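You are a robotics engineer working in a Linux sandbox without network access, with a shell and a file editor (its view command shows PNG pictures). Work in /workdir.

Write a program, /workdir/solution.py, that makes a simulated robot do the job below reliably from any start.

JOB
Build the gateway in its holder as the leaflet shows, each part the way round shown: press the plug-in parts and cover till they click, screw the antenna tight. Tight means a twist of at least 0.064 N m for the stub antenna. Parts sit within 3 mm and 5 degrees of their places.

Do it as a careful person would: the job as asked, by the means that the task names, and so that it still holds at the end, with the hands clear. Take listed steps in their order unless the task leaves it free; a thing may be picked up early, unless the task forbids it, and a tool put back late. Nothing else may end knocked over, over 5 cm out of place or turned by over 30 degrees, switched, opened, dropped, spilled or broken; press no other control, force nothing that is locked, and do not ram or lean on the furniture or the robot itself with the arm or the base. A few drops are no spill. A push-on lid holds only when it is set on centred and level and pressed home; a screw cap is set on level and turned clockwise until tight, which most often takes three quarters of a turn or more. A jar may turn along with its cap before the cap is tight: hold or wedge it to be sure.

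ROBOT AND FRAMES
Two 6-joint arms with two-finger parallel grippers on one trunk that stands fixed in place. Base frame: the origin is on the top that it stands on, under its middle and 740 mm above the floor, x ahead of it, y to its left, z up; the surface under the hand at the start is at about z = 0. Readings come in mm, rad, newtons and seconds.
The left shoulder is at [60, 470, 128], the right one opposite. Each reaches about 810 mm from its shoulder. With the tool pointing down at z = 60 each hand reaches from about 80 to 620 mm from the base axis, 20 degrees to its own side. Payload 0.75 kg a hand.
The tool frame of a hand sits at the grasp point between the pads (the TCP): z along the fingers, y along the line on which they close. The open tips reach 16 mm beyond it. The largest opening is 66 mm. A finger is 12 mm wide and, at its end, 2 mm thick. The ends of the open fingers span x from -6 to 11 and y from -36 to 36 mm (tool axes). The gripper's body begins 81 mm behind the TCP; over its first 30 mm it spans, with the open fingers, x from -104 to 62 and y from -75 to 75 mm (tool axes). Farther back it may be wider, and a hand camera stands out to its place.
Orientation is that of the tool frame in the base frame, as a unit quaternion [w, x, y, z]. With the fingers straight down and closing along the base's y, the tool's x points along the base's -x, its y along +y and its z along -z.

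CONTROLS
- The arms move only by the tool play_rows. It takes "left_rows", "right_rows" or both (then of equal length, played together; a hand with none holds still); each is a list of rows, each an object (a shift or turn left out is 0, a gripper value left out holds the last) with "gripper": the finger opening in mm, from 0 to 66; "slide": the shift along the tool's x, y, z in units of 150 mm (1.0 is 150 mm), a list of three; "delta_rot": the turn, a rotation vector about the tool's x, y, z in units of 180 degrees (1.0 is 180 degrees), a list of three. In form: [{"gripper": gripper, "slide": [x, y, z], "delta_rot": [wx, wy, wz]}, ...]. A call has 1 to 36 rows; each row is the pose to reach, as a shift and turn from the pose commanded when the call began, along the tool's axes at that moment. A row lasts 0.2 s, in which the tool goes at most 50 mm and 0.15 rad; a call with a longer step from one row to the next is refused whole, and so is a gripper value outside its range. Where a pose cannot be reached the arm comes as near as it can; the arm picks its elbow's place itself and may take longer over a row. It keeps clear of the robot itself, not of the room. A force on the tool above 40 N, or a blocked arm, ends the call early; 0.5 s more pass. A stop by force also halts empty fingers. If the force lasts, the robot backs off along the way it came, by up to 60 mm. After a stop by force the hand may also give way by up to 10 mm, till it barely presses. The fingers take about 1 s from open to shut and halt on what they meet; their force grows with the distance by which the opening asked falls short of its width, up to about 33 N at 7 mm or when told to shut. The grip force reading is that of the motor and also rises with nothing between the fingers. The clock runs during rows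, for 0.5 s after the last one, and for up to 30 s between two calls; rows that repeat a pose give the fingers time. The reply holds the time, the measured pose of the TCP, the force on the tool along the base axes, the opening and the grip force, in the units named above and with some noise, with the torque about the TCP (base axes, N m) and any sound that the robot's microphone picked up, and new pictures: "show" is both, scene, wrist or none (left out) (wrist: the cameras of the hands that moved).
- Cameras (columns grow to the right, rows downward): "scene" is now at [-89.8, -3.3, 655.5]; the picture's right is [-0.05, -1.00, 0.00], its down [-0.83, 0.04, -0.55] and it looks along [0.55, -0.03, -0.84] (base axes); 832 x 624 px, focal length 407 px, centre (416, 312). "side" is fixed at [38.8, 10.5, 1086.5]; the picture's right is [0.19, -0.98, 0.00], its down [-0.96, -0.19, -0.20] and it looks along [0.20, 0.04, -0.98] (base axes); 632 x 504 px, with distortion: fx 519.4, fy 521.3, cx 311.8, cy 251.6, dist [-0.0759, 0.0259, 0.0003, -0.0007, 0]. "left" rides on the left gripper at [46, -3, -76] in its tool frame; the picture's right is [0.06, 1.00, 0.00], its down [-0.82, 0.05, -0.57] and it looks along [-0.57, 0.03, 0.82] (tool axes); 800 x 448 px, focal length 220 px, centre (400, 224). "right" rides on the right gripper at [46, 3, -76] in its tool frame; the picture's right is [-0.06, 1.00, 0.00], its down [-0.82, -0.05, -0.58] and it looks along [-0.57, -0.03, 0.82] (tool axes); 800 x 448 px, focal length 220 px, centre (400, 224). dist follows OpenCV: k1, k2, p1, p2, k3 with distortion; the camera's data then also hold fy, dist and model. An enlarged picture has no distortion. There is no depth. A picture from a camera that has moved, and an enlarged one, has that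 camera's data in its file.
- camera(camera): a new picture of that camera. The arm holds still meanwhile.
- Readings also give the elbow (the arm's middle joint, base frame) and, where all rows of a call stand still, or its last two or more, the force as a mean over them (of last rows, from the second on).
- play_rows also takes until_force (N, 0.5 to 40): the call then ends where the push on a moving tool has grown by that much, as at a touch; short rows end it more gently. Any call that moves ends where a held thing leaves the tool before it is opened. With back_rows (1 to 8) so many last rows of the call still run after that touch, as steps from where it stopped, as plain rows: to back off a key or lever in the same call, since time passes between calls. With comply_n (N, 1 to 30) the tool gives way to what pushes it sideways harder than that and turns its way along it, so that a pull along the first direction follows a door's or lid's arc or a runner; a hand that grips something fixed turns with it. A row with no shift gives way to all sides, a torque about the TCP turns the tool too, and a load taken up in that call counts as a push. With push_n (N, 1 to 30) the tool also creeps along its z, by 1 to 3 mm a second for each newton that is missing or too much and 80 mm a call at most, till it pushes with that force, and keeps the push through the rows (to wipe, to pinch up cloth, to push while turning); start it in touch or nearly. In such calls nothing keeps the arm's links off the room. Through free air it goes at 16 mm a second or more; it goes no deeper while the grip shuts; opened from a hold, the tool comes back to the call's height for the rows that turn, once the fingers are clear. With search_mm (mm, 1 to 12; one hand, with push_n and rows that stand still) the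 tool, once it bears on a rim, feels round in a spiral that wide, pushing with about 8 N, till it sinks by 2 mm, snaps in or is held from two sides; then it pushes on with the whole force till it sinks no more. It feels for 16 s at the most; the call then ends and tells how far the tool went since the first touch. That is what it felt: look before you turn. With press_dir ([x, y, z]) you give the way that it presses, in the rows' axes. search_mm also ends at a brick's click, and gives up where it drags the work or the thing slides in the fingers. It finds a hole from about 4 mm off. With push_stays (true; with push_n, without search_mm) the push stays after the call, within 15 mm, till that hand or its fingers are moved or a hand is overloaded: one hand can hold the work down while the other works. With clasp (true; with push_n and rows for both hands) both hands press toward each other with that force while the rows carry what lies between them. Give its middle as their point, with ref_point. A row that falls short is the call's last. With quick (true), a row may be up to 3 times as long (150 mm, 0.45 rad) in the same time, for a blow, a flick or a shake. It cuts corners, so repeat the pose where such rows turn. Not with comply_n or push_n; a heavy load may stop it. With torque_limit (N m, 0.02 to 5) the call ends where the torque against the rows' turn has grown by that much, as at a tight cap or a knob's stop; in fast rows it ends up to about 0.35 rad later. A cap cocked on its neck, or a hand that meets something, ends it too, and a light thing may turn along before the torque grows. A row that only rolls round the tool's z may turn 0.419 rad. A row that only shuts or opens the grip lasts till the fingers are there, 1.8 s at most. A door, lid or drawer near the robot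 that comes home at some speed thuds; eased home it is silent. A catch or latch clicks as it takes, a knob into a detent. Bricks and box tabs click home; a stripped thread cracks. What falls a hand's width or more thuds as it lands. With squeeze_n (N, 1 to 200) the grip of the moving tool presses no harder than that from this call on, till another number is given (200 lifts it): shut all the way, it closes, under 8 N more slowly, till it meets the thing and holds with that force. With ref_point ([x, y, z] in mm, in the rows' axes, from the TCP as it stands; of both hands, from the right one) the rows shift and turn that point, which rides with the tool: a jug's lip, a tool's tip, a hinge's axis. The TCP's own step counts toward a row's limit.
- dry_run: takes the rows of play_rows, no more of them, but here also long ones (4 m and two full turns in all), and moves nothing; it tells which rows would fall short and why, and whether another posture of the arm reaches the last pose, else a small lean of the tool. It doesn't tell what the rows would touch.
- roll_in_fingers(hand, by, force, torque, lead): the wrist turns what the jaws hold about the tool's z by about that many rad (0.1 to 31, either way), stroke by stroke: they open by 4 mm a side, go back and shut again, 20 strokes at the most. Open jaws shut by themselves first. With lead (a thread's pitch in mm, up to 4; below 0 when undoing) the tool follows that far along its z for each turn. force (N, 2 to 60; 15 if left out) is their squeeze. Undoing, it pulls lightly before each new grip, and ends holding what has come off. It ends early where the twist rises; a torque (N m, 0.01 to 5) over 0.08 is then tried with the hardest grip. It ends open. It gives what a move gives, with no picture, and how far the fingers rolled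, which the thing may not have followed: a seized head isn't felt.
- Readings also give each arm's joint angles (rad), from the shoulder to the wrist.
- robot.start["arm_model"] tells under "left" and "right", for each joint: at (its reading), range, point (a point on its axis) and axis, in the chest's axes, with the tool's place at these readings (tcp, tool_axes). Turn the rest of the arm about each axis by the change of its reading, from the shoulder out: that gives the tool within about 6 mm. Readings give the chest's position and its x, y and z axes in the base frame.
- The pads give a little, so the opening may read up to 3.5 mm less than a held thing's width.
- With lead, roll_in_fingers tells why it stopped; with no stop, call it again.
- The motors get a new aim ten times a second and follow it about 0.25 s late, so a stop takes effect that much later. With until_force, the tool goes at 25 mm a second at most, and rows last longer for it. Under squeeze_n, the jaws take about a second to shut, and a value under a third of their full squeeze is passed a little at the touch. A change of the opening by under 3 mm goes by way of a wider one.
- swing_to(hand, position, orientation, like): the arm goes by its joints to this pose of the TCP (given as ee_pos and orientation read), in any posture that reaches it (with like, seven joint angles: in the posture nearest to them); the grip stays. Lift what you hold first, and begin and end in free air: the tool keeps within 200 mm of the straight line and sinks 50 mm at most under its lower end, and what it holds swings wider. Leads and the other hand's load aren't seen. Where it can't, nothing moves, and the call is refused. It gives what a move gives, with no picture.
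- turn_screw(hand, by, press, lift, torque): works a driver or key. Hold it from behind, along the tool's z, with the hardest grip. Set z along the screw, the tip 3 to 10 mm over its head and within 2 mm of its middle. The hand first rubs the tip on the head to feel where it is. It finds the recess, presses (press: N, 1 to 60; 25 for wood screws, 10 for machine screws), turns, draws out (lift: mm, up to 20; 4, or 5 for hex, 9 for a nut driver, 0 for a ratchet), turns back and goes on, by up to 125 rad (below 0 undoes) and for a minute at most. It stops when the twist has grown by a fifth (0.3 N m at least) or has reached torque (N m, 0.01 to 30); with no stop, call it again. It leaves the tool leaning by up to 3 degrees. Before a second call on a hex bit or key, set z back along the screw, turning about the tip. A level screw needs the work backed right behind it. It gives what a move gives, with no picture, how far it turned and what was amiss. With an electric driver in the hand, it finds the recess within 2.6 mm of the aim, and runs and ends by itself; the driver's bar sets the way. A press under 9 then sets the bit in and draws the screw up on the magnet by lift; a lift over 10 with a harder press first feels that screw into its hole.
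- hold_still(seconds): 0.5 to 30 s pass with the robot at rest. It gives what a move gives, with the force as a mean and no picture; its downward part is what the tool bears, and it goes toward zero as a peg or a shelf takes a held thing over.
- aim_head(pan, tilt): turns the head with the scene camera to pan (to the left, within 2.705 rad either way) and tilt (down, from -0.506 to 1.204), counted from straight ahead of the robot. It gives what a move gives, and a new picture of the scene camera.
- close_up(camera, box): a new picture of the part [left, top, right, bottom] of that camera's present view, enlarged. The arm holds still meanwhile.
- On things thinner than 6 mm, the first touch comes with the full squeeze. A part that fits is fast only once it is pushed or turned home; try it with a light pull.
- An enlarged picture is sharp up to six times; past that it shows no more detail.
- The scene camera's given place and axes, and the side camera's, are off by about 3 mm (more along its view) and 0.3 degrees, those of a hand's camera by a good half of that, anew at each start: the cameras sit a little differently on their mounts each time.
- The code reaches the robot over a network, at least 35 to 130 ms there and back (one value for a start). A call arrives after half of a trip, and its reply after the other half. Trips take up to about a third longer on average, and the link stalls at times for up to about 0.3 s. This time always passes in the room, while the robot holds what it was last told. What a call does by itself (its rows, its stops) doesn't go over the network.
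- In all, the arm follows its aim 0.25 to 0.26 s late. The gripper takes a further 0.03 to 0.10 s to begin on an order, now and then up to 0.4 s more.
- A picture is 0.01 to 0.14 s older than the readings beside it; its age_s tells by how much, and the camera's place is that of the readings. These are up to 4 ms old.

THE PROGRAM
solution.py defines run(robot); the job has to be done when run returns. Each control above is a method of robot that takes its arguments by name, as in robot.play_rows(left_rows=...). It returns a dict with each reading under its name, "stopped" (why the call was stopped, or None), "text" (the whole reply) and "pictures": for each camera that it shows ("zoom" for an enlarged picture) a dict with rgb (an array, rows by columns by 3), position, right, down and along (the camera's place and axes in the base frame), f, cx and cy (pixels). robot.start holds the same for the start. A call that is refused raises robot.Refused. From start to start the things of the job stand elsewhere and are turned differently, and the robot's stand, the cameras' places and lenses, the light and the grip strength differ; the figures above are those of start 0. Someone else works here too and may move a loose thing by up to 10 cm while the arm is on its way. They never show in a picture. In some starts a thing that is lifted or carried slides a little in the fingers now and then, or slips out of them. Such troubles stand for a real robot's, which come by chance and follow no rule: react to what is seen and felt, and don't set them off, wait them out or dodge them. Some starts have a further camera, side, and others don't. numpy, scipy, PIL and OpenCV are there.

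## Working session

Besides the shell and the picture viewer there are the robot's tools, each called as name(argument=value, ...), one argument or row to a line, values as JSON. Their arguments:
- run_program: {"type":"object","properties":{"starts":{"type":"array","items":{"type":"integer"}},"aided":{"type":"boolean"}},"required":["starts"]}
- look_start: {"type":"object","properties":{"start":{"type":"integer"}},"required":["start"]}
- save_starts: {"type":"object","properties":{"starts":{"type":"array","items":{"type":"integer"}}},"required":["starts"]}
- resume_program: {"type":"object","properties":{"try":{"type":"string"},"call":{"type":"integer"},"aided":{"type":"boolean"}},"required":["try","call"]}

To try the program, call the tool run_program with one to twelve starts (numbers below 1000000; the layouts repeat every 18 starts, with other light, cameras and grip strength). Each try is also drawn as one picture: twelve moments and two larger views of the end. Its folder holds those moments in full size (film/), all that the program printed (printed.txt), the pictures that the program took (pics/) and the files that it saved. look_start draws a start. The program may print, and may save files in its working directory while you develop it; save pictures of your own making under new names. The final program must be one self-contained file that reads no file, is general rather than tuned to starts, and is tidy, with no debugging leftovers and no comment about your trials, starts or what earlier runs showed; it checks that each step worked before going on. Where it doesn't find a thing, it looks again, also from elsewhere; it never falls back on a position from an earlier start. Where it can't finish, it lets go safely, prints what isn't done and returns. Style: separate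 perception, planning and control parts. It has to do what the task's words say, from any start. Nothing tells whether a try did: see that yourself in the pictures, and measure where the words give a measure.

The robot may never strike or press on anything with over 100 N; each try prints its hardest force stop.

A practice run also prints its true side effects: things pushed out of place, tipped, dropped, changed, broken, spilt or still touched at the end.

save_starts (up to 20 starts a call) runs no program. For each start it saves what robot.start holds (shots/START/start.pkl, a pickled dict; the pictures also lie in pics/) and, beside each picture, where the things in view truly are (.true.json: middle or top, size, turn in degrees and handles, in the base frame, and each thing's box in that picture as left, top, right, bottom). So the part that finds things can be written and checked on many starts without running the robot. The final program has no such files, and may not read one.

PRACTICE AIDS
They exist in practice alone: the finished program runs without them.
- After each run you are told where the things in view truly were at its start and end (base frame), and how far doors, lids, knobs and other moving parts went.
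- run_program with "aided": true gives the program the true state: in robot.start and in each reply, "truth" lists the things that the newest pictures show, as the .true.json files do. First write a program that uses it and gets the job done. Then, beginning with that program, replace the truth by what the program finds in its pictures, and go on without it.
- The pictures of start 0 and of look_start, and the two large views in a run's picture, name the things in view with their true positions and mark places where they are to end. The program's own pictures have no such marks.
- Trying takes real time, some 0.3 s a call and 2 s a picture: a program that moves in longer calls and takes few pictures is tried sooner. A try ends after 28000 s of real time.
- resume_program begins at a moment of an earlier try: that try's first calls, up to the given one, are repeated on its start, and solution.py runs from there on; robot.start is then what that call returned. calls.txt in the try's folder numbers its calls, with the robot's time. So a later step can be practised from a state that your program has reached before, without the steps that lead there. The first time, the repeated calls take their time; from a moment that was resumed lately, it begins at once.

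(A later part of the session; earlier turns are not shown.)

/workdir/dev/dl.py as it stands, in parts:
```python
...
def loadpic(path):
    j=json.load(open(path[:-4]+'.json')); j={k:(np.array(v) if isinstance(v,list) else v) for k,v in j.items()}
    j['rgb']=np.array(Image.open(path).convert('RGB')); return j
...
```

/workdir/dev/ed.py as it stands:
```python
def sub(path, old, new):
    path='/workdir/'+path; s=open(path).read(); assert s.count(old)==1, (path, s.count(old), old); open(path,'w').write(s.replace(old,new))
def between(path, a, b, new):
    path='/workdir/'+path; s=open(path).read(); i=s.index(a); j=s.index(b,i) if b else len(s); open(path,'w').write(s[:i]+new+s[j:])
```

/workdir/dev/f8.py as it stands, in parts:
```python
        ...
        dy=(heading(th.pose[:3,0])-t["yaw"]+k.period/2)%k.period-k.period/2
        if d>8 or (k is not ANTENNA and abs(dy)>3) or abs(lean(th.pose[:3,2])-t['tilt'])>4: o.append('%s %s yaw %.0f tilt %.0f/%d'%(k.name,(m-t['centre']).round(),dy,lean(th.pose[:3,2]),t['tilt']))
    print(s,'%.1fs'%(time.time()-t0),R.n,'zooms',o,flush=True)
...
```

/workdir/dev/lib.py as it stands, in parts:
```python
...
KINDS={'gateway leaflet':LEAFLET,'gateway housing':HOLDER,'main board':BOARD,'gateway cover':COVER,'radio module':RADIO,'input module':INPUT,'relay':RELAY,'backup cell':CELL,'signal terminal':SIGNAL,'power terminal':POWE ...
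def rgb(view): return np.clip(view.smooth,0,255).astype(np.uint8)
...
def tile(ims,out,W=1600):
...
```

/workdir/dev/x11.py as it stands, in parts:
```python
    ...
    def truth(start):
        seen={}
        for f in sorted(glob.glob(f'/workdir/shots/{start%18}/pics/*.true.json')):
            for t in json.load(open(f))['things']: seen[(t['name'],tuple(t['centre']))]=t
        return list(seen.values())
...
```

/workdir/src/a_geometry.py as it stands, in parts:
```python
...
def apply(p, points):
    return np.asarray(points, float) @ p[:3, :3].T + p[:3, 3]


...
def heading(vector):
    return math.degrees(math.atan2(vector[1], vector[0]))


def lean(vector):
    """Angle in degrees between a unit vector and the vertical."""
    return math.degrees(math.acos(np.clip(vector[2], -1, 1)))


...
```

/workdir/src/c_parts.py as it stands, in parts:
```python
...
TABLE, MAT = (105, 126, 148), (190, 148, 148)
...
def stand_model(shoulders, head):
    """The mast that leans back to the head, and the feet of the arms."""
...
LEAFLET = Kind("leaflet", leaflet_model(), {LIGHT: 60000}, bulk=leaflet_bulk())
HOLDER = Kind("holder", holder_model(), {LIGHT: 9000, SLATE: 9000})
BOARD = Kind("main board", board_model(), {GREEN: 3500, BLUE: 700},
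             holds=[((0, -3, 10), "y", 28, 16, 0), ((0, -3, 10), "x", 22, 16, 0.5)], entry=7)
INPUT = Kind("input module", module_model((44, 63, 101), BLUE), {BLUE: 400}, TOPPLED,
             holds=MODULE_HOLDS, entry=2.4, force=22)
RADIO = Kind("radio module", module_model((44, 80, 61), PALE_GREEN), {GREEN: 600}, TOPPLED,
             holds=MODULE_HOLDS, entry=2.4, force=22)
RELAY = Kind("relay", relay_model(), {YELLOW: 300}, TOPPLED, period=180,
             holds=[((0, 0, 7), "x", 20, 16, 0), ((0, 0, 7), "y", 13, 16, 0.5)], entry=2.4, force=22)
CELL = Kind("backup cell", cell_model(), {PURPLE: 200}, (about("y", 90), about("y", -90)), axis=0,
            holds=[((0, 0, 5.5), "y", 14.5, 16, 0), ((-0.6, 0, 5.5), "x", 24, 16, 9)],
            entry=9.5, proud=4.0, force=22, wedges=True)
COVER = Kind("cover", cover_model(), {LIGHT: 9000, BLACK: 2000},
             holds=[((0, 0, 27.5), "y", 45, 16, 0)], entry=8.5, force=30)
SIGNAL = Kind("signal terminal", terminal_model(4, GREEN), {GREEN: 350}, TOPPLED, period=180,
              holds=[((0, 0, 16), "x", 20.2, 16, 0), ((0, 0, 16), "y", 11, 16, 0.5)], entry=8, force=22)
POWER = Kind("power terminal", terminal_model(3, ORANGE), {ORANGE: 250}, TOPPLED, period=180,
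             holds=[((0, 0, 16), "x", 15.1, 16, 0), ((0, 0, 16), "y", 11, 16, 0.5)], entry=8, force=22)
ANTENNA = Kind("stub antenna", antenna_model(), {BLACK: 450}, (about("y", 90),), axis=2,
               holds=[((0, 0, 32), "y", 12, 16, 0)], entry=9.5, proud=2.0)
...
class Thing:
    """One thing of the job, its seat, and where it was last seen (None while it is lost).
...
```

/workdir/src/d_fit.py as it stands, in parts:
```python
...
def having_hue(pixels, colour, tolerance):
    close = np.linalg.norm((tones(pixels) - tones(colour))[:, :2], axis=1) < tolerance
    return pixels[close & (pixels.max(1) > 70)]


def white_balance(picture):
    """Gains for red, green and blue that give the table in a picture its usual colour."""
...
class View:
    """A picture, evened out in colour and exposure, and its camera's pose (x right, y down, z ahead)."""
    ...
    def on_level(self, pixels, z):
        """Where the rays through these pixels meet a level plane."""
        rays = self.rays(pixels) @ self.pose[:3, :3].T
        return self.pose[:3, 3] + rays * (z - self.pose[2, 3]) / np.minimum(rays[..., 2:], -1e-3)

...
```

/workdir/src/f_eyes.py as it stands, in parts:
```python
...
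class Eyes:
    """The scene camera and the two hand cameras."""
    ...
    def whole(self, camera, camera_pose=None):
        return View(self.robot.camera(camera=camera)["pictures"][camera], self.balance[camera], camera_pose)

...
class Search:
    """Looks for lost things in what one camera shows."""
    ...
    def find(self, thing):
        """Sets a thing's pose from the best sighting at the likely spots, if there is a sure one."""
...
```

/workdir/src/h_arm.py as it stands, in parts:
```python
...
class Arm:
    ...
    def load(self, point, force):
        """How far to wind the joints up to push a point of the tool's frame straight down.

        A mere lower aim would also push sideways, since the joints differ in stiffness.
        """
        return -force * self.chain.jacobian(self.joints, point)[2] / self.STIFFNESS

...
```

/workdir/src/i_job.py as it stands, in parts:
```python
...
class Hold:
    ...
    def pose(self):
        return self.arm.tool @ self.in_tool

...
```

save_starts(
  starts=[1008,1009,1010,1011,1012,1013,1014,1015,1016,1017,1018,1019,1020,1021,1022,1023,1024,1025,1026,1027],
)

```text
shots/1008: start.pkl, pics/000_scene.true.json, pics/000_right.true.json, pics/000_left.true.json, pics/000_side.true.json
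shots/1009: start.pkl, pics/000_scene.true.json, pics/000_right.true.json, pics/000_left.true.json, pics/000_side.true.json
shots/1010: start.pkl, pics/000_scene.true.json, pics/000_right.true.json, pics/000_left.true.json, pics/000_side.true.json
shots/1011: start.pkl, pics/000_scene.true.json, pics/000_right.true.json, pics/000_left.true.json, pics/000_side.true.json
shots/1012: start.pkl, pics/000_scene.true.json, pics/000_right.true.json, pics/000_left.true.json, pics/000_side.true.json
shots/1013: start.pkl, pics/000_scene.true.json, pics/000_right.true.json, pics/000_left.true.json, pics/000_side.true.json
shots/1014: start.pkl, pics/000_scene.true.json, pics/000_right.true.json, pics/000_left.true.json, pics/000_side.true.json
shots/1015: start.pkl, pics/000_scene.true.json, pics/000_right.true.json, pics/000_left.true.json, pics/000_side.true.json
shots/1016: start.pkl, pics/000_scene.true.json, pics/000_right.true.json, pics/000_left.true.json, pics/000_side.true.json
shots/1017: start.pkl, pics/000_scene.true.json, pics/000_right.true.json, pics/000_left.true.json, pics/000_side.true.json
shots/1018: start.pkl, pics/000_scene.true.json, pics/000_right.true.json, pics/000_left.true.json, pics/000_side.true.json
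shots/1019: start.pkl, pics/000_scene.true.json, pics/000_right.true.json, pics/000_left.true.json, pics/000_side.true.json
shots/1020: start.pkl, pics/000_scene.true.json, pics/000_right.true.json, pics/000_left.true.json, pics/000_side.true.json
shots/1021: start.pkl, pics/000_scene.true.json, pics/000_right.true.json, pics/000_left.true.json, pics/000_side.true.json
shots/1022: start.pkl, pics/000_scene.true.json, pics/000_right.true.json, pics/000_left.true.json, pics/000_side.true.json
shots/1023: start.pkl, pics/000_scene.true.json, pics/000_right.true.json, pics/000_left.true.json, pics/000_side.true.json
shots/1024: start.pkl, pics/000_scene.true.json, pics/000_right.true.json, pics/000_left.true.json, pics/000_side.true.json
shots/1025: start.pkl, pics/000_scene.true.json, pics/000_right.true.json, pics/000_left.true.json, pics/000_side.true.json
shots/1026: start.pkl, pics/000_scene.true.json, pics/000_right.true.json, pics/000_left.true.json, pics/000_side.true.json
shots/1027: start.pkl, pics/000_scene.true.json, pics/000_right.true.json, pics/000_left.true.json, pics/000_side.true.json
```

save_starts(
  starts=[1028,1029,1030,1031,1032,1033,1034,1035,1036,1037,1038,1039,1040,1041,1042,1043,1044,1045,1046,1047],
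)

```text
shots/1028: start.pkl, pics/000_scene.true.json, pics/000_right.true.json, pics/000_left.true.json, pics/000_side.true.json
shots/1029: start.pkl, pics/000_scene.true.json, pics/000_right.true.json, pics/000_left.true.json, pics/000_side.true.json
shots/1030: start.pkl, pics/000_scene.true.json, pics/000_right.true.json, pics/000_left.true.json, pics/000_side.true.json
shots/1031: start.pkl, pics/000_scene.true.json, pics/000_right.true.json, pics/000_left.true.json, pics/000_side.true.json
shots/1032: start.pkl, pics/000_scene.true.json, pics/000_right.true.json, pics/000_left.true.json, pics/000_side.true.json
shots/1033: start.pkl, pics/000_scene.true.json, pics/000_right.true.json, pics/000_left.true.json, pics/000_side.true.json
shots/1034: start.pkl, pics/000_scene.true.json, pics/000_right.true.json, pics/000_left.true.json, pics/000_side.true.json
shots/1035: start.pkl, pics/000_scene.true.json, pics/000_right.true.json, pics/000_left.true.json, pics/000_side.true.json
shots/1036: start.pkl, pics/000_scene.true.json, pics/000_right.true.json, pics/000_left.true.json, pics/000_side.true.json
shots/1037: start.pkl, pics/000_scene.true.json, pics/000_right.true.json, pics/000_left.true.json, pics/000_side.true.json
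shots/1038: start.pkl, pics/000_scene.true.json, pics/000_right.true.json, pics/000_left.true.json, pics/000_side.true.json
shots/1039: start.pkl, pics/000_scene.true.json, pics/000_right.true.json, pics/000_left.true.json, pics/000_side.true.json
shots/1040: start.pkl, pics/000_scene.true.json, pics/000_right.true.json, pics/000_left.true.json, pics/000_side.true.json
shots/1041: start.pkl, pics/000_scene.true.json, pics/000_right.true.json, pics/000_left.true.json, pics/000_side.true.json
shots/1042: start.pkl, pics/000_scene.true.json, pics/000_right.true.json, pics/000_left.true.json, pics/000_side.true.json
shots/1043: start.pkl, pics/000_scene.true.json, pics/000_right.true.json, pics/000_left.true.json, pics/000_side.true.json
shots/1044: start.pkl, pics/000_scene.true.json, pics/000_right.true.json, pics/000_left.true.json, pics/000_side.true.json
shots/1045: start.pkl, pics/000_scene.true.json, pics/000_right.true.json, pics/000_left.true.json, pics/000_side.true.json
shots/1046: start.pkl, pics/000_scene.true.json, pics/000_right.true.json, pics/000_left.true.json, pics/000_side.true.json
shots/1047: start.pkl, pics/000_scene.true.json, pics/000_right.true.json, pics/000_left.true.json, pics/000_side.true.json
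```

```bash
cd /workdir; python3 - <<'EOF'
import sys; sys.path.insert(0,'/workdir/dev')
from ed import *
between('src/d_fit.py','def white_balance(picture):','class View:','''def white_balance(picture):
    """Gains for red, green and blue that give the table in front of the robot its usual colour in a picture."""
    pixels = np.asarray(picture["rgb"], np.float32)[::4, ::4]
    spots = View(picture).on_level(np.moveaxis(np.indices(pixels.shape[:2])[::-1], 0, -1) * 4, 0.0)
    pixels, table = pixels[np.all(np.abs(spots[..., :2] - (230, 0)) < (270, 480), axis=-1)], np.array(TABLE, float)
    for tolerance in (0.28, 0.18, 0.12):
        alike = having_hue(pixels, table, tolerance)
        if len(alike) > 200:
            table = np.median(alike, axis=0)
    return TABLE / table


''')
EOF
sed -n 1,50p src/d_fit.py
cat > dev/h2.py <<'EOF'
from lib import *
ims=[]
for s in list(range(18))+list(range(1008,1048)):
    o=[]
    for n in ('scene','left','right'):
        p=loadpic(f'/workdir/shots/{s}/pics/000_{n}.png'); g=white_balance(p); o.append('%s %s'%(n,g.round(2)))
        if n=='scene' and s>1000: ims.append(cv2.resize(rgb(View(p,g))[80:480,100:740],(240,150)))
    print(s,s%18,*o)
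tile(ims,'/workdir/view/a.png',1440)
EOF
cd dev; python3 h2.py
```

```text
# ======================================================================================
# Perception: pictures, and fitting models to them
# ======================================================================================


def tones(colours):
    """Two hue coordinates and a lightly weighted brightness, which change little with the light."""
    logs = np.log(np.asarray(colours, np.float32) + 14)
    red, green, blue = logs[..., 0], logs[..., 1], logs[..., 2]
    return np.stack([red - green, (red + green) / 2 - blue, (red + green + blue) / 6], axis=-1)


def having_hue(pixels, colour, tolerance):
    close = np.linalg.norm((tones(pixels) - tones(colour))[:, :2], axis=1) < tolerance
    return pixels[close & (pixels.max(1) > 70)]


def white_balance(picture):
    """Gains for red, green and blue that give the table in front of the robot its usual colour in a picture."""
    pixels = np.asarray(picture["rgb"], np.float32)[::4, ::4]
    spots = View(picture).on_level(np.moveaxis(np.indices(pixels.shape[:2])[::-1], 0, -1) * 4, 0.0)
    pixels, table = pixels[np.all(np.abs(spots[..., :2] - (230, 0)) < (270, 480), axis=-1)], np.array(TABLE, float)
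    for tolerance in (0.28, 0.18, 0.12):
        alike = having_hue(pixels, table, tolerance)
        if len(alike) > 200:
            table = np.median(alike, axis=0)
    return TABLE / table


class View:
    """A picture, evened out in colour and exposure, and its camera's pose (x right, y down, z ahead)."""

    def __init__(self, picture, balance=1.0, camera_pose=None):
        rgb = np.asarray(picture["rgb"], np.float32) * np.asarray(balance, np.float32)
        pixels = rgb[::6, ::6].reshape(-1, 3)
        levels = np.concatenate([having_hue(pixels, colour, 0.16).mean(1) / np.mean(colour) for colour in (TABLE, MAT)])
        exposure = np.median(levels) if len(levels) > 0.15 * len(pixels) else pixels.mean() / 105
        self.smooth = cv2.GaussianBlur(rgb / np.float32(np.clip(exposure, 0.6, 1.6)), (0, 0), 0.9)
        self.focal, self.middle = float(picture["f"]), np.array([picture["cx"], picture["cy"]], float)
        self.size = np.array(rgb.shape[1::-1])
        axes = np.array([picture["right"], picture["down"], picture["along"]], float).T
        told = pose(Rotation.from_matrix(axes).as_matrix(), picture["position"])
        self.pose = told if camera_pose is None else camera_pose

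    def pixels(self, local):
        return local[..., :2] / np.maximum(local[..., 2:], 1.0) * self.focal + self.middle

    def project(self, points):
        return self.pixels(apply(inverse(self.pose), points))

0 0 scene [1.01 0.99 0.98] left [0.83 0.82 0.8 ] right [1.12 1.07 1.01]
1 1 scene [0.94 0.97 0.99] left [0.94 0.98 0.99] right [0.95 0.98 0.99]
2 2 scene [0.98 1.01 1.03] left [1.15 1.21 1.26] right [1.09 1.12 1.15]
3 3 scene [0.87 0.93 0.97] left [1.03 1.09 1.08] right [0.98 1.09 1.1 ]
4 4 scene [1.02 1.1  1.17] left [1.02 1.1  1.17] right [0.88 0.94 0.99]
5 5 scene [1.24 1.22 1.23] left [0.95 0.98 1.01] right [1.05 1.02 1.02]
6 6 scene [1.07 1.05 1.03] left [0.88 0.89 0.89] right [0.93 0.93 0.92]
7 7 scene [0.94 1.   1.06] left [1.   1.05 1.09] right [0.87 0.89 0.88]
8 8 scene [0.97 1.02 1.11] left [1.04 1.09 1.1 ] right [1.   1.09 1.16]
9 9 scene [0.91 0.93 0.94] left [0.83 0.89 0.95] right [0.97 1.06 1.11]
10 10 scene [0.77 0.81 0.85] left [1.05 1.05 1.09] right [0.88 0.88 0.87]
11 11 scene [1.11 1.14 1.13] left [1.72 1.73 1.68] right [1.11 1.17 1.17]
12 12 scene [1.01 1.05 1.1 ] left [1.02 0.99 0.99] right [0.89 0.92 0.96]
13 13 scene [0.9  0.92 0.94] left [0.93 0.94 0.94] right [0.96 1.03 1.06]
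14 14 scene [1.02 0.95 0.92] left [0.83 0.87 0.89] right [0.85 0.91 0.93]
15 15 scene [1.11 1.07 1.08] left [0.77 0.78 0.82] right [0.83 0.86 0.87]
16 16 scene [1.07 1.15 1.17] left [1.14 1.12 1.12] right [0.95 0.98 0.99]
17 17 scene [0.99 1.04 1.08] left [1.02 1.05 1.05] right [1.05 1.05 1.05]
1008 0 scene [1.05 1.11 1.11] left [0.99 1.02 1.03] right [1.04 1.11 1.13]
1009 1 scene [1.01 1.1  1.16] left [0.98 1.02 1.05] right [1.11 1.19 1.23]
1010 2 scene [0.96 1.02 1.07] left [0.83 0.9  0.97] right [0.96 1.01 1.06]
1011 3 scene [0.85 0.85 0.85] left [0.92 0.98 1.01] right [0.85 0.89 0.92]
1012 4 scene [1.05 1.08 1.09] left [1.01 0.99 0.98] right [0.91 0.92 0.94]
1013 5 scene [0.95 0.96 0.94] left [0.9  0.97 1.01] right [1.04 1.04 1.03]
1014 6 scene [0.66 0.7  0.71] left [0.88 0.93 0.95] right [0.58 0.62 0.65]
1015 7 scene [0.84 0.88 0.9 ] left [0.87 0.89 0.91] right [0.84 0.88 0.9 ]
1016 8 scene [1.11 1.11 1.13] left [1.06 1.11 1.14] right [1.01 1.04 1.06]
1017 9 scene [0.96 0.97 0.96] left [0.85 0.93 0.98] right [1.05 1.07 1.06]
1018 10 scene [1.18 1.2  1.21] left [1.08 1.1  1.11] right [0.82 0.86 0.88]
1019 11 scene [1.   1.04 1.05] left [0.99 1.02 1.02] right [1.01 1.08 1.1 ]
1020 12 scene [1.07 1.11 1.12] left [1.01 1.02 1.01] right [1.12 1.19 1.2 ]
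1021 13 scene [0.92 0.93 0.97] left [0.8  0.83 0.89] right [0.75 0.8  0.84]
1022 14 scene [1.03 1.12 1.16] left [0.97 1.02 1.03] right [1.02 1.08 1.1 ]
1023 15 scene [1.15 1.16 1.16] left [1.09 1.05 1.04] right [0.99 0.98 0.99]
1024 16 scene [0.97 0.99 1.01] left [1.07 1.11 1.12] right [1.18 1.17 1.13]
1025 17 scene [1.05 1.07 1.09] left [1.08 1.1  1.12] right [1.13 1.14 1.19]
1026 0 scene [0.81 0.87 1.03] left [0.98 0.99 0.97] right [0.93 0.94 0.94]
1027 1 scene [1.01 1.06 1.1 ] left [0.83 0.88 0.89] right [1.22 1.25 1.2 ]
1028 2 scene [0.92 0.97 1.05] left [0.95 1.02 1.09] right [0.94 0.99 1.06]
1029 3 scene [0.92 0.96 0.95] left [0.95 1.02 1.03] right [0.87 0.91 0.91]
1030 4 scene [1.18 1.21 1.18] left [1.13 1.11 1.06] right [1.04 1.08 1.06]
1031 5 scene [1.15 1.12 1.09] left [0.87 0.86 0.85] right [0.97 0.93 0.9 ]
1032 6 scene [0.91 0.93 0.91] left [0.85 0.88 0.87] right [0.73 0.74 0.73]
1033 7 scene [1.12 1.12 1.14] left [1.04 1.09 1.12] right [0.91 0.96 0.99]
1034 8 scene [1.   0.93 0.9 ] left [0.99 1.   1.01] right [0.93 0.95 0.96]
1035 9 scene [0.81 0.9  0.95] left [0.81 0.84 0.87] right [0.9  0.97 1.02]
1036 10 scene [1.02 1.08 1.09] left [0.75 0.82 0.86] right [0.88 0.93 0.96]
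1037 11 scene [1.09 1.09 1.03] left [0.99 1.01 1.01] right [0.98 1.01 1.01]
1038 12 scene [0.86 0.87 0.86] left [1.08 1.05 1.  ] right [0.93 0.86 0.81]
1039 13 scene [1.01 1.01 0.95] left [0.95 0.98 0.96] right [1.08 1.1  1.08]
1040 14 scene [0.89 0.91 0.89] left [1.   1.06 1.07] right [1.03 1.07 1.06]
1041 15 scene [0.89 0.9  0.93] left [0.69 0.72 0.77] right [0.83 0.85 0.89]
1042 16 scene [0.85 0.87 0.91] left [0.9  0.87 0.87] right [0.91 0.96 1.01]
1043 17 scene [0.98 1.   0.97] left [1.15 1.18 1.16] right [0.95 0.98 0.95]
1044 0 scene [0.92 0.96 1.02] left [0.85 0.85 0.88] right [0.98 0.96 0.97]
1045 1 scene [0.94 0.98 1.02] left [0.88 0.91 0.91] right [0.99 1.04 1.09]
1046 2 scene [0.95 1.02 1.03] left [1.17 1.16 1.11] right [1.18 1.15 1.11]
1047 3 scene [0.88 0.92 0.97] left [0.9  0.98 1.06] right [1.02 1.06 1.09]
```

View /workdir/view/a.png

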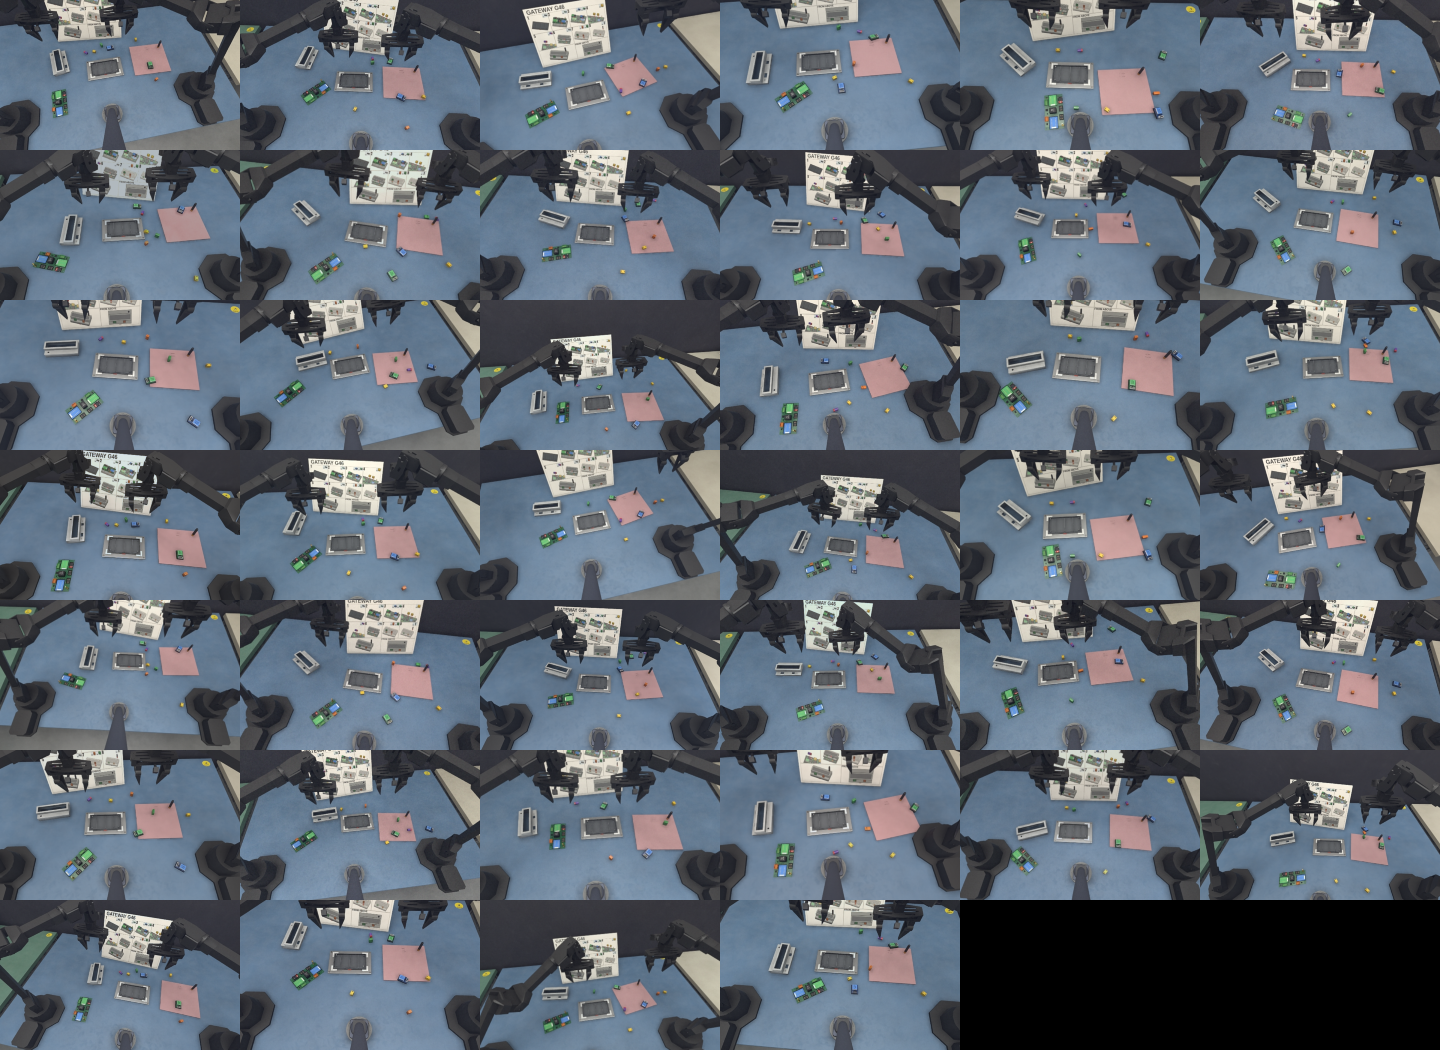

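```bash
cd /workdir; cat > dev/h3.py <<'EOF'
from lib import *
import sys
class Fake:
    def __init__(s,n):
        s.F=loadpic(f'/workdir/shots/{n}/pics/000_scene.png'); s.start={'pictures':{'scene':s.F}}; s.n=0
    def camera(s,camera): return {'pictures':{'scene':s.F}}
    def close_up(s,camera,box):
        s.n+=1; F=s.F; k=832/(box[2]-box[0])
        z=dict(F); z['rgb']=cv2.resize(F['rgb'][box[1]:box[3],box[0]:box[2]],(832,624),interpolation=cv2.INTER_CUBIC); z['f']=F['f']*k; z['cx']=(F['cx']-box[0])*k; z['cy']=(F['cy']-box[1])*k
        return {'pictures':{'zoom':z}}
for s in [int(a) for a in sys.argv[1:]]:
    R=Fake(s); eyes=Eyes(R); V=eyes.whole('scene'); t0=time.time()
    things=[Thing(k) for k in (LEAFLET,HOLDER,BOARD,COVER,ANTENNA,INPUT,RADIO,RELAY,RELAY,CELL,SIGNAL,POWER)]
    stand=stand_model([(60,470,128),(60,-470,128)],V.pose[:3,3])
    S=Search(V,lambda p:eyes.close_up('scene',p),things,[(stand,np.eye(4))]); tr=truth(s); o=[]
    seen=[t['name'] for t in json.load(open(f'/workdir/shots/{s}/pics/000_scene.true.json'))['things']]
    tr=json.load(open(f'/workdir/shots/{s}/pics/000_scene.true.json'))['things']+tr
    for th in things:
        S.find(th)
        if th.pose is None: o.append(th.kind.name+(' MISSING' if any(KINDS.get(n) is th.kind for n in seen) else ' (hidden)')); continue
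        m=apply(th.pose,th.kind.middle) if th.kind is not LEAFLET else th.pose[:3,3]
        t=min([t for t in tr if KINDS.get(t['name']) is th.kind],key=lambda t:np.linalg.norm(m-t['centre'])); d=np.linalg.norm((m-t['centre'])[:2]); k=th.kind
        dy=(heading(th.pose[:3,0])-t["yaw"]+k.period/2)%k.period-k.period/2
        if k in (HOLDER,LEAFLET): dy=(dy+90)%180-90
        if d>(10 if k is not LEAFLET else 20) or (not k.small and abs(dy)>3): o.append('%s %s yaw %.0f tilt %.0f/%d'%(k.name,(m-t['centre'])[:2].round(),dy,lean(th.pose[:3,2]),t['tilt']))
    print(s,s%18,'f%d'%V.focal,'%.1fs'%(time.time()-t0),R.n,'zooms',o,flush=True)
EOF
cd dev; (OMP_NUM_THREADS=1 python3 h3.py $(seq 1008 1027) > /tmp/h3a.txt 2>&1 &) ; OMP_NUM_THREADS=1 python3 h3.py $(seq 1028 1047) > /tmp/h3b.txt 2>&1; sleep 20; cat /tmp/h3a.txt /tmp/h3b.txt
```

```text
1008 0 f325 25.3s 44 zooms ['main board MISSING', 'cover MISSING', 'input module MISSING', 'radio module MISSING', 'signal terminal [-390.  295.] yaw 33 tilt 109/0']
1009 1 f364 28.4s 44 zooms ['main board MISSING', 'cover MISSING', 'input module MISSING', 'radio module [31. 14.] yaw -137 tilt 78/0', 'signal terminal [-205.  237.] yaw 40 tilt 155/0']
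1010 2 f387 28.0s 42 zooms ['main board MISSING', 'cover MISSING', 'stub antenna [ 19. -14.] yaw -136 tilt 1/0', 'input module MISSING', 'radio module MISSING', 'power terminal MISSING']
1011 3 f425 25.5s 41 zooms ['main board MISSING', 'input module MISSING', 'radio module MISSING', 'signal terminal MISSING']
1012 4 f424 26.7s 44 zooms ['main board MISSING', 'input module MISSING', 'radio module MISSING']
1013 5 f353 26.8s 43 zooms ['main board MISSING', 'cover MISSING', 'input module MISSING', 'radio module MISSING']
1014 6 f408 26.9s 44 zooms ['main board MISSING', 'cover MISSING', 'input module MISSING', 'radio module MISSING', 'signal terminal [199.  78.] yaw -72 tilt 95/0']
1015 7 f398 24.3s 44 zooms ['main board MISSING', 'cover MISSING', 'stub antenna [ 26. -12.] yaw -117 tilt 0/0', 'input module MISSING', 'radio module MISSING', 'backup cell MISSING', 'signal terminal MISSING', 'power terminal [-358.  266.] yaw 77 tilt 174/0']
1016 8 f375 23.7s 44 zooms ['main board MISSING', 'cover MISSING', 'input module MISSING', 'radio module MISSING', 'backup cell MISSING', 'signal terminal MISSING', 'power terminal [-106.  537.] yaw 43 tilt 155/0']
1017 9 f365 20.6s 40 zooms ['holder MISSING', 'main board MISSING', 'cover MISSING', 'input module MISSING', 'radio module MISSING', 'power terminal [-328.  120.] yaw -18 tilt 144/0']
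1018 10 f352 20.6s 43 zooms ['leaflet [21. 33.] yaw -19 tilt 0/0', 'holder MISSING', 'main board MISSING', 'cover MISSING', 'stub antenna MISSING', 'input module MISSING', 'radio module MISSING', 'backup cell MISSING', 'signal terminal MISSING', 'power terminal MISSING']
1019 11 f345 22.6s 44 zooms ['main board MISSING', 'cover MISSING', 'input module MISSING', 'radio module MISSING', 'relay MISSING', 'power terminal [-190.  346.] yaw -59 tilt 173/0']
1020 12 f412 23.0s 43 zooms ['main board MISSING', 'cover MISSING', 'stub antenna [  6. -11.] yaw 15 tilt 3/0', 'input module MISSING', 'radio module MISSING', 'signal terminal [ 10. -11.] yaw -15 tilt 107/0', 'power terminal MISSING']
1021 13 f359 23.5s 44 zooms ['main board MISSING', 'cover MISSING', 'input module MISSING', 'radio module MISSING']
1022 14 f312 23.4s 44 zooms ['main board MISSING', 'cover MISSING', 'input module MISSING', 'radio module MISSING', 'signal terminal [-85. 577.] yaw 32 tilt 90/0', 'power terminal [102. 275.] yaw -38 tilt 171/0']
1023 15 f363 24.8s 44 zooms ['main board MISSING', 'cover [-7. -8.] yaw 1 tilt 0/0', 'input module MISSING', 'radio module MISSING', 'signal terminal MISSING', 'power terminal [-137.  403.] yaw -3 tilt 170/90']
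1024 16 f421 27.5s 41 zooms ['leaflet [20. -0.] yaw 0 tilt 0/0', 'stub antenna [13. -7.] yaw -80 tilt 0/0', 'input module MISSING', 'radio module MISSING', 'relay [10. -1.] yaw 2 tilt 98/0', 'backup cell [11. -4.] yaw 2 tilt 5/0', 'signal terminal MISSING', 'power terminal [10. -4.] yaw 1 tilt 1/0']
1025 17 f384 22.2s 41 zooms ['main board MISSING', 'cover MISSING', 'input module MISSING', 'radio module MISSING', 'power terminal [-371.  426.] yaw -5 tilt 176/90']
1026 0 f394 24.2s 44 zooms ['leaflet [22.  1.] yaw -1 tilt 0/0', 'main board MISSING', 'cover MISSING', 'stub antenna [ 28. -14.] yaw -152 tilt 2/0', 'input module MISSING', 'radio module MISSING']
1027 1 f375 27.6s 44 zooms ['main board MISSING', 'cover MISSING', 'input module MISSING', 'radio module MISSING', 'signal terminal [-197.  238.] yaw 81 tilt 117/0']
1028 2 f329 27.4s 44 zooms ['main board MISSING', 'cover MISSING', 'input module MISSING', 'radio module MISSING', 'power terminal [-128.  617.] yaw -86 tilt 93/0']
1029 3 f315 28.6s 44 zooms ['main board MISSING', 'cover MISSING', 'stub antenna [-10.   3.] yaw 86 tilt 6/0', 'input module MISSING', 'radio module MISSING', 'relay [-12.   6.] yaw 84 tilt 89/0', 'relay [-8.  6.] yaw 83 tilt 92/0', 'backup cell [-13.   4.] yaw -2 tilt 3/0']
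1030 4 f396 27.6s 42 zooms ['main board MISSING', 'cover MISSING', 'input module MISSING', 'radio module MISSING']
1031 5 f331 26.1s 41 zooms ['main board MISSING', 'input module MISSING', 'radio module MISSING']
1032 6 f311 22.3s 44 zooms ['leaflet [  3. -48.] yaw -0 tilt 0/0', 'holder MISSING', 'main board MISSING', 'cover MISSING', 'stub antenna MISSING', 'input module MISSING', 'radio module MISSING', 'relay MISSING', 'signal terminal MISSING']
1033 7 f365 24.1s 44 zooms ['main board MISSING', 'cover MISSING', 'input module MISSING', 'radio module MISSING', 'backup cell MISSING', 'signal terminal MISSING', 'power terminal [-360.  268.] yaw 77 tilt 172/0']
1034 8 f327 22.7s 44 zooms ['leaflet [19.  5.] yaw -2 tilt 0/0', 'holder MISSING', 'main board MISSING', 'cover MISSING', 'stub antenna MISSING', 'input module MISSING', 'radio module [39. 26.] yaw -20 tilt 165/0', 'backup cell MISSING', 'signal terminal MISSING', 'power terminal [-105.  538.] yaw 40 tilt 158/0']
1035 9 f329 21.8s 42 zooms ['holder MISSING', 'main board MISSING', 'cover MISSING', 'input module MISSING', 'radio module MISSING', 'relay [ 369. -363.] yaw 70 tilt 97/10', 'relay [ 361. -375.] yaw 43 tilt 163/10', 'signal terminal MISSING', 'power terminal MISSING']
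1036 10 f387 23.6s 44 zooms ['main board MISSING', 'cover MISSING', 'input module MISSING', 'radio module MISSING', 'relay MISSING', 'signal terminal MISSING', 'power terminal MISSING']
1037 11 f340 27.7s 44 zooms ['cover MISSING', 'input module MISSING', 'radio module MISSING', 'relay MISSING', 'backup cell [-11.   0.] yaw 3 tilt 7/0', 'signal terminal [-11.   1.] yaw -1 tilt 176/0']
1038 12 f385 24.9s 44 zooms ['leaflet [23.  2.] yaw -2 tilt 0/0', 'main board MISSING', 'cover MISSING', 'input module [ 35. 458.] yaw -12 tilt 169/0', 'radio module MISSING', 'power terminal [-380.  303.] yaw 70 tilt 166/0']
1039 13 f313 20.6s 44 zooms ['holder MISSING', 'main board MISSING', 'cover MISSING', 'input module MISSING', 'radio module MISSING']
1040 14 f394 23.6s 44 zooms ['main board MISSING', 'cover MISSING', 'stub antenna MISSING', 'input module MISSING', 'radio module MISSING', 'relay MISSING', 'relay MISSING', 'signal terminal MISSING', 'power terminal MISSING']
1041 15 f400 23.1s 42 zooms ['main board MISSING', 'stub antenna [ 16. -16.] yaw -141 tilt 1/0', 'input module MISSING', 'radio module MISSING', 'signal terminal MISSING']
1042 16 f341 23.3s 44 zooms ['main board MISSING', 'cover MISSING', 'input module MISSING', 'radio module MISSING', 'relay MISSING', 'signal terminal MISSING']
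1043 17 f311 20.4s 42 zooms ['holder MISSING', 'main board MISSING', 'cover MISSING', 'input module MISSING', 'radio module MISSING', 'signal terminal [  7. -10.] yaw 1 tilt 161/0', 'power terminal [-368.  423.] yaw -9 tilt 149/90']
1044 0 f319 22.5s 44 zooms ['main board MISSING', 'cover MISSING', 'input module MISSING', 'radio module MISSING']
1045 1 f407 26.3s 44 zooms ['main board MISSING', 'cover MISSING', 'input module MISSING', 'radio module MISSING', 'signal terminal [-201.  243.] yaw -49 tilt 96/0']
1046 2 f322 26.6s 43 zooms ['main board MISSING', 'cover MISSING', 'stub antenna MISSING', 'input module MISSING', 'radio module MISSING', 'power terminal MISSING']
1047 3 f405 27.6s 44 zooms ['holder [10. -0.] yaw 0 tilt 0/0', 'main board MISSING', 'cover [11.  0.] yaw -1 tilt 0/0', 'stub antenna [10. -2.] yaw -34 tilt 4/0', 'input module MISSING', 'radio module MISSING', 'signal terminal [-364.  288.] yaw 89 tilt 92/0', 'power terminal [17. -3.] yaw 16 tilt 115/0']
```

```bash
cd /workdir; grep -v -E "^\s+[0-9.]+  (fixed|settle|bear|centre|descend|again|held|twist)" runs/042_start11/printed.txt | cut -c1-220 | head -80
```

```text
  9.9 SURVEY main bo [78 233 16] | input m [336 -370 7] | radio m [21 -104 9] | relay [492 -241 9] | relay [268 -347 8] | backup  [424 12 9] | cover [366 413 19] | signal  [429 -51 11] lean95 | power t [227 -118 19] | st
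  9.9 STATE 21
  9.9 plan main board [78 233 0] left w28 open44 tilt0 seat cost 0.0 0.2s
 29.9  lying o004 [5.3 2.0 -0.7] turn 0 lean 0.4 low -1.3
 29.9 plan main board [83 235 -1] left w28 open44 tilt0 seat cost 0.0 0.2s
 38.4  gripped off by [1.0 0.0 -0.8] gap 27.1
 64.9 CHECK main board True TRUE-est [0.0 -0.9 0.0] yaw -90.0 tilt 0 foot 17.0
 64.9 STATE 58
 64.9 plan input module [336 -370 0] right w22 open28 tilt10 seat cost 0.8 0.5s
 79.7  lying o011 [-2.5 7.0 -1.4] turn 1 lean 1.1 low -1.9
 79.7 plan input module [333 -363 -1] right w22 open28 tilt10 seat cost 0.9 0.5s
 90.5  gripped off by [-1.2 0.0 0.7] gap 21.8
105.3  settle x4 [-0.6 0.4 1.2][0.0 0.1 -0.2]
105.3  held o015 0.78 [0.1 -0.3 -0.4][1.1 0.1 0.0] gap 21.8 TRUE-est [-1.1 -1.3 -0.1] yaw -90.0 tilt 0 foot 28.0
105.3  fixed o016 0.67 n158 [0.4 -0.2 0.2][0.1 0.0 0.0] doubt [0.25 0.32]
115.9  settle x7 [-0.0 0.4 1.9][-0.2 0.1 0.0]
120.9  descend [0.6 1.3 0.7][0.3 -0.1 -0.1] aim -2.0 F [1.9 5.2 1.5] -
120.9   text: heard: snap
121.9  bear 6 r0.0 [-0.1 0.7 -0.5][-0.2 0.2 -0.1] F [-2.5 -7.8 7.4] click
126.0  fixed o017 0.75 n265 [0.4 0.3 -0.1][-0.1 0.4 0.1] doubt [0.23 0.32]
126.0  again o018 0.81 [-0.1 0.8 -1.7][-0.0 -0.2 0.0] TRUE-est [0.6 -0.8 1.6] yaw -90.0 tilt 0 foot 20.0
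126.0 CHECK input module True TRUE-est [0.5 0.0 -0.1] yaw -90.0 tilt 0 foot 20.0
126.0 STATE 97
126.0 plan radio module [21 -104 2] right w22 open28 tilt0 STAGE[105 -35 0] cost 6.0 1.8s
141.3  lying o019 [4.7 1.0 -2.9] turn 0 lean 0.2 low -0.7
141.3 plan radio module [26 -103 -1] right w22 open28 tilt0 STAGE[105 0 0] cost 6.0 1.7s
154.3  settle x2 [0.5 -1.5 -0.3][0.2 0.0 -0.3]
154.3  again o020 0.86 [-0.4 0.3 0.9][0.3 -0.0 -0.1] 
159.5  settle x3 [1.0 -0.1 0.8][-0.0 0.0 0.0]
163.0  gripped off by [0.4 0.0 0.0] gap 21.8
168.5  held o021 0.78 [-0.3 -0.0 0.6][0.0 -2.2 0.0] gap 21.8 TRUE-est [-0.1 -0.5 0.9] yaw 180.0 tilt 0 foot 24.0
176.3  descend [-1.1 0.4 0.2][-0.0 0.1 0.0] aim -1.8 F [-1.1 0.8 10.0] -
180.4 STATE 369
180.4 plan radio module [104 0 0] right w22 open28 tilt40 STAGE[64 -136 23] cost 23.9 3.4s
197.2  lying o022 [-0.9 -1.0 -1.8] turn 1 lean 1.1 low -2.1
197.2 plan radio module [103 -1 -2] right w22 open28 tilt20 STAGE[105 70 0] cost 8.6 2.0s
212.0  lying o023 [0.0 0.4 0.3] turn 1 lean 0.4 low -1.4
212.0 plan radio module [103 -0 -1] right w22 open28 tilt40 STAGE[64 -136 23] cost 25.4 3.3s
228.3  lying o024 [-0.3 -0.2 -0.2] turn 1 lean 1.2 low -2.0
228.3 plan radio module [103 -1 -1] right w22 open28 tilt20 STAGE[105 70 0] cost 8.6 2.0s
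242.9  lying o025 [0.3 0.1 0.1] turn 1 lean 0.3 low -1.5
242.9 plan radio module [103 -0 -1] right w22 open28 tilt40 STAGE[64 -136 23] cost 25.4 3.1s
259.9  lying o026 [0.0 -0.3 -0.1] turn 1 lean 1.1 low -1.9
259.9 plan radio module [103 -1 -1] right w22 open28 tilt20 STAGE[105 70 0] cost 8.6 2.0s
Setback with the radio module: it does not keep still
280.1 SURVEY radio m [101 -1 9] | relay [493 -242 9] | relay [268 -347 8] | backup  [424 12 9] | cover [366 413 19] | signal  [424 -50 17] | power t [227 -118 19] | stub an [349 -231 31]
280.1 STATE 1328
280.1 plan radio module [101 -1 2] left w22 open28 tilt0 seat cost 0.0 0.8s
297.9  lying o027 [2.3 3.4 -2.0] turn 0 lean 0.4 low 0.2
297.9 plan radio module [103 2 0] left w22 open28 tilt0 seat cost 0.0 0.8s
305.1  settle x1 [0.7 -0.7 1.3][-0.3 0.0 -0.0]
305.1  again o028 0.83 [-0.5 -0.1 0.6][0.1 -0.1 -0.0] 
308.5  settle x2 [-0.4 0.5 -1.3][0.1 -0.2 -0.5]
311.7  gripped off by [-0.4 0.0 0.2] gap 21.8
317.5  held o029 0.86 [0.2 -0.0 -0.0][0.0 -0.3 -0.2] gap 21.8 TRUE-est [-0.3 -0.1 1.2] yaw -90.0 tilt 0 foot 52.0
317.5  fixed o030 0.72 n175 [0.5 -0.4 -0.1][0.4 0.4 -0.0] doubt [0.46 0.60]
323.2  settle x3 [-0.3 -1.2 -2.6][0.1 0.2 0.1]
323.2  held o031 0.69 [2.8 0.2 -1.9][-2.2 6.9 -0.7] gap 21.8 TRUE-est [0.9 2.5 -1.6] yaw -90.0 tilt 1 foot 24.0
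323.2  fixed o032 0.73 n176 [-0.1 -0.8 1.3][0.1 -0.2 0.0] doubt [0.31 0.42]
336.5  settle x9 [-0.6 0.5 -0.1][-0.1 -0.0 -0.0]
340.4  descend [-0.7 -0.3 1.9][-0.1 -0.0 0.3] aim -2.0 F [-1.4 3.0 8.5] -
342.4  centre x2 [0.1 -0.5 2.3][-0.1 0.1 0.3] F [2.7 -6.4 1.4] -
346.7  bear 4 r1.5 [0.1 -0.7 2.1][-0.1 0.1 0.3] F [1.6 -2.3 9.2] -
349.3  descend [0.2 -1.3 1.2][-0.2 0.1 0.3] aim -2.0 F [0.6 -0.9 12.1] -
350.2  bear 6 r0.0 [0.1 -1.1 0.8][-0.3 0.0 0.3] F [2.5 -2.7 12.1] -
350.2   text: heard: snap
351.2  bear 10 r0.0 [-0.2 -0.8 -0.2][-0.2 0.1 0.3] F [1.5 -2.3 14.9] click
355.4  fixed o033 0.74 n177 [-1.2 0.3 -1.8][-0.1 -0.9 -0.2] doubt [0.53 0.53]
355.4  again o034 0.80 [-0.3 0.6 -0.9][-0.1 0.8 -0.1] TRUE-est [-0.2 -1.6 0.9] yaw -90.0 tilt 0 foot 20.0
355.4 CHECK radio module True TRUE-est [-0.5 -1.0 -0.1] yaw -90.0 tilt 0 foot 20.0
355.4 STATE 1485
355.4 plan relay [493 -242 1] right w13 open29 tilt20 seat cost 6.0 0.5s
366.4  fixed o035 0.70 n308 [-0.9 0.0 -1.6][0.2 -0.7 0.0] doubt [0.41 0.32]
370.5  lying o036 [-2.5 5.1 -0.8] turn 2 lean 1.5 low -0.5
370.5 plan relay [490 -237 -0] right w13 open29 tilt20 seat cost 6.0 0.5s
375.1  settle x2 [0.8 -0.5 -2.5][-0.4 0.4 -0.1]
375.1  again o037 0.76 [0.4 0.8 1.0][3.8 0.5 -0.3] 
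377.1  settle x1 [0.9 -0.0 0.9][0.1 0.1 0.3]
380.8  gripped off by [0.3 0.0 -1.9] gap 12.0
387.5  held o038 0.69 [0.3 0.1 0.1][-0.8 -0.5 0.2] gap 12.0 TRUE-est [-0.3 -0.9 -1.0] yaw -90.0 tilt 3 foot 47.0
```

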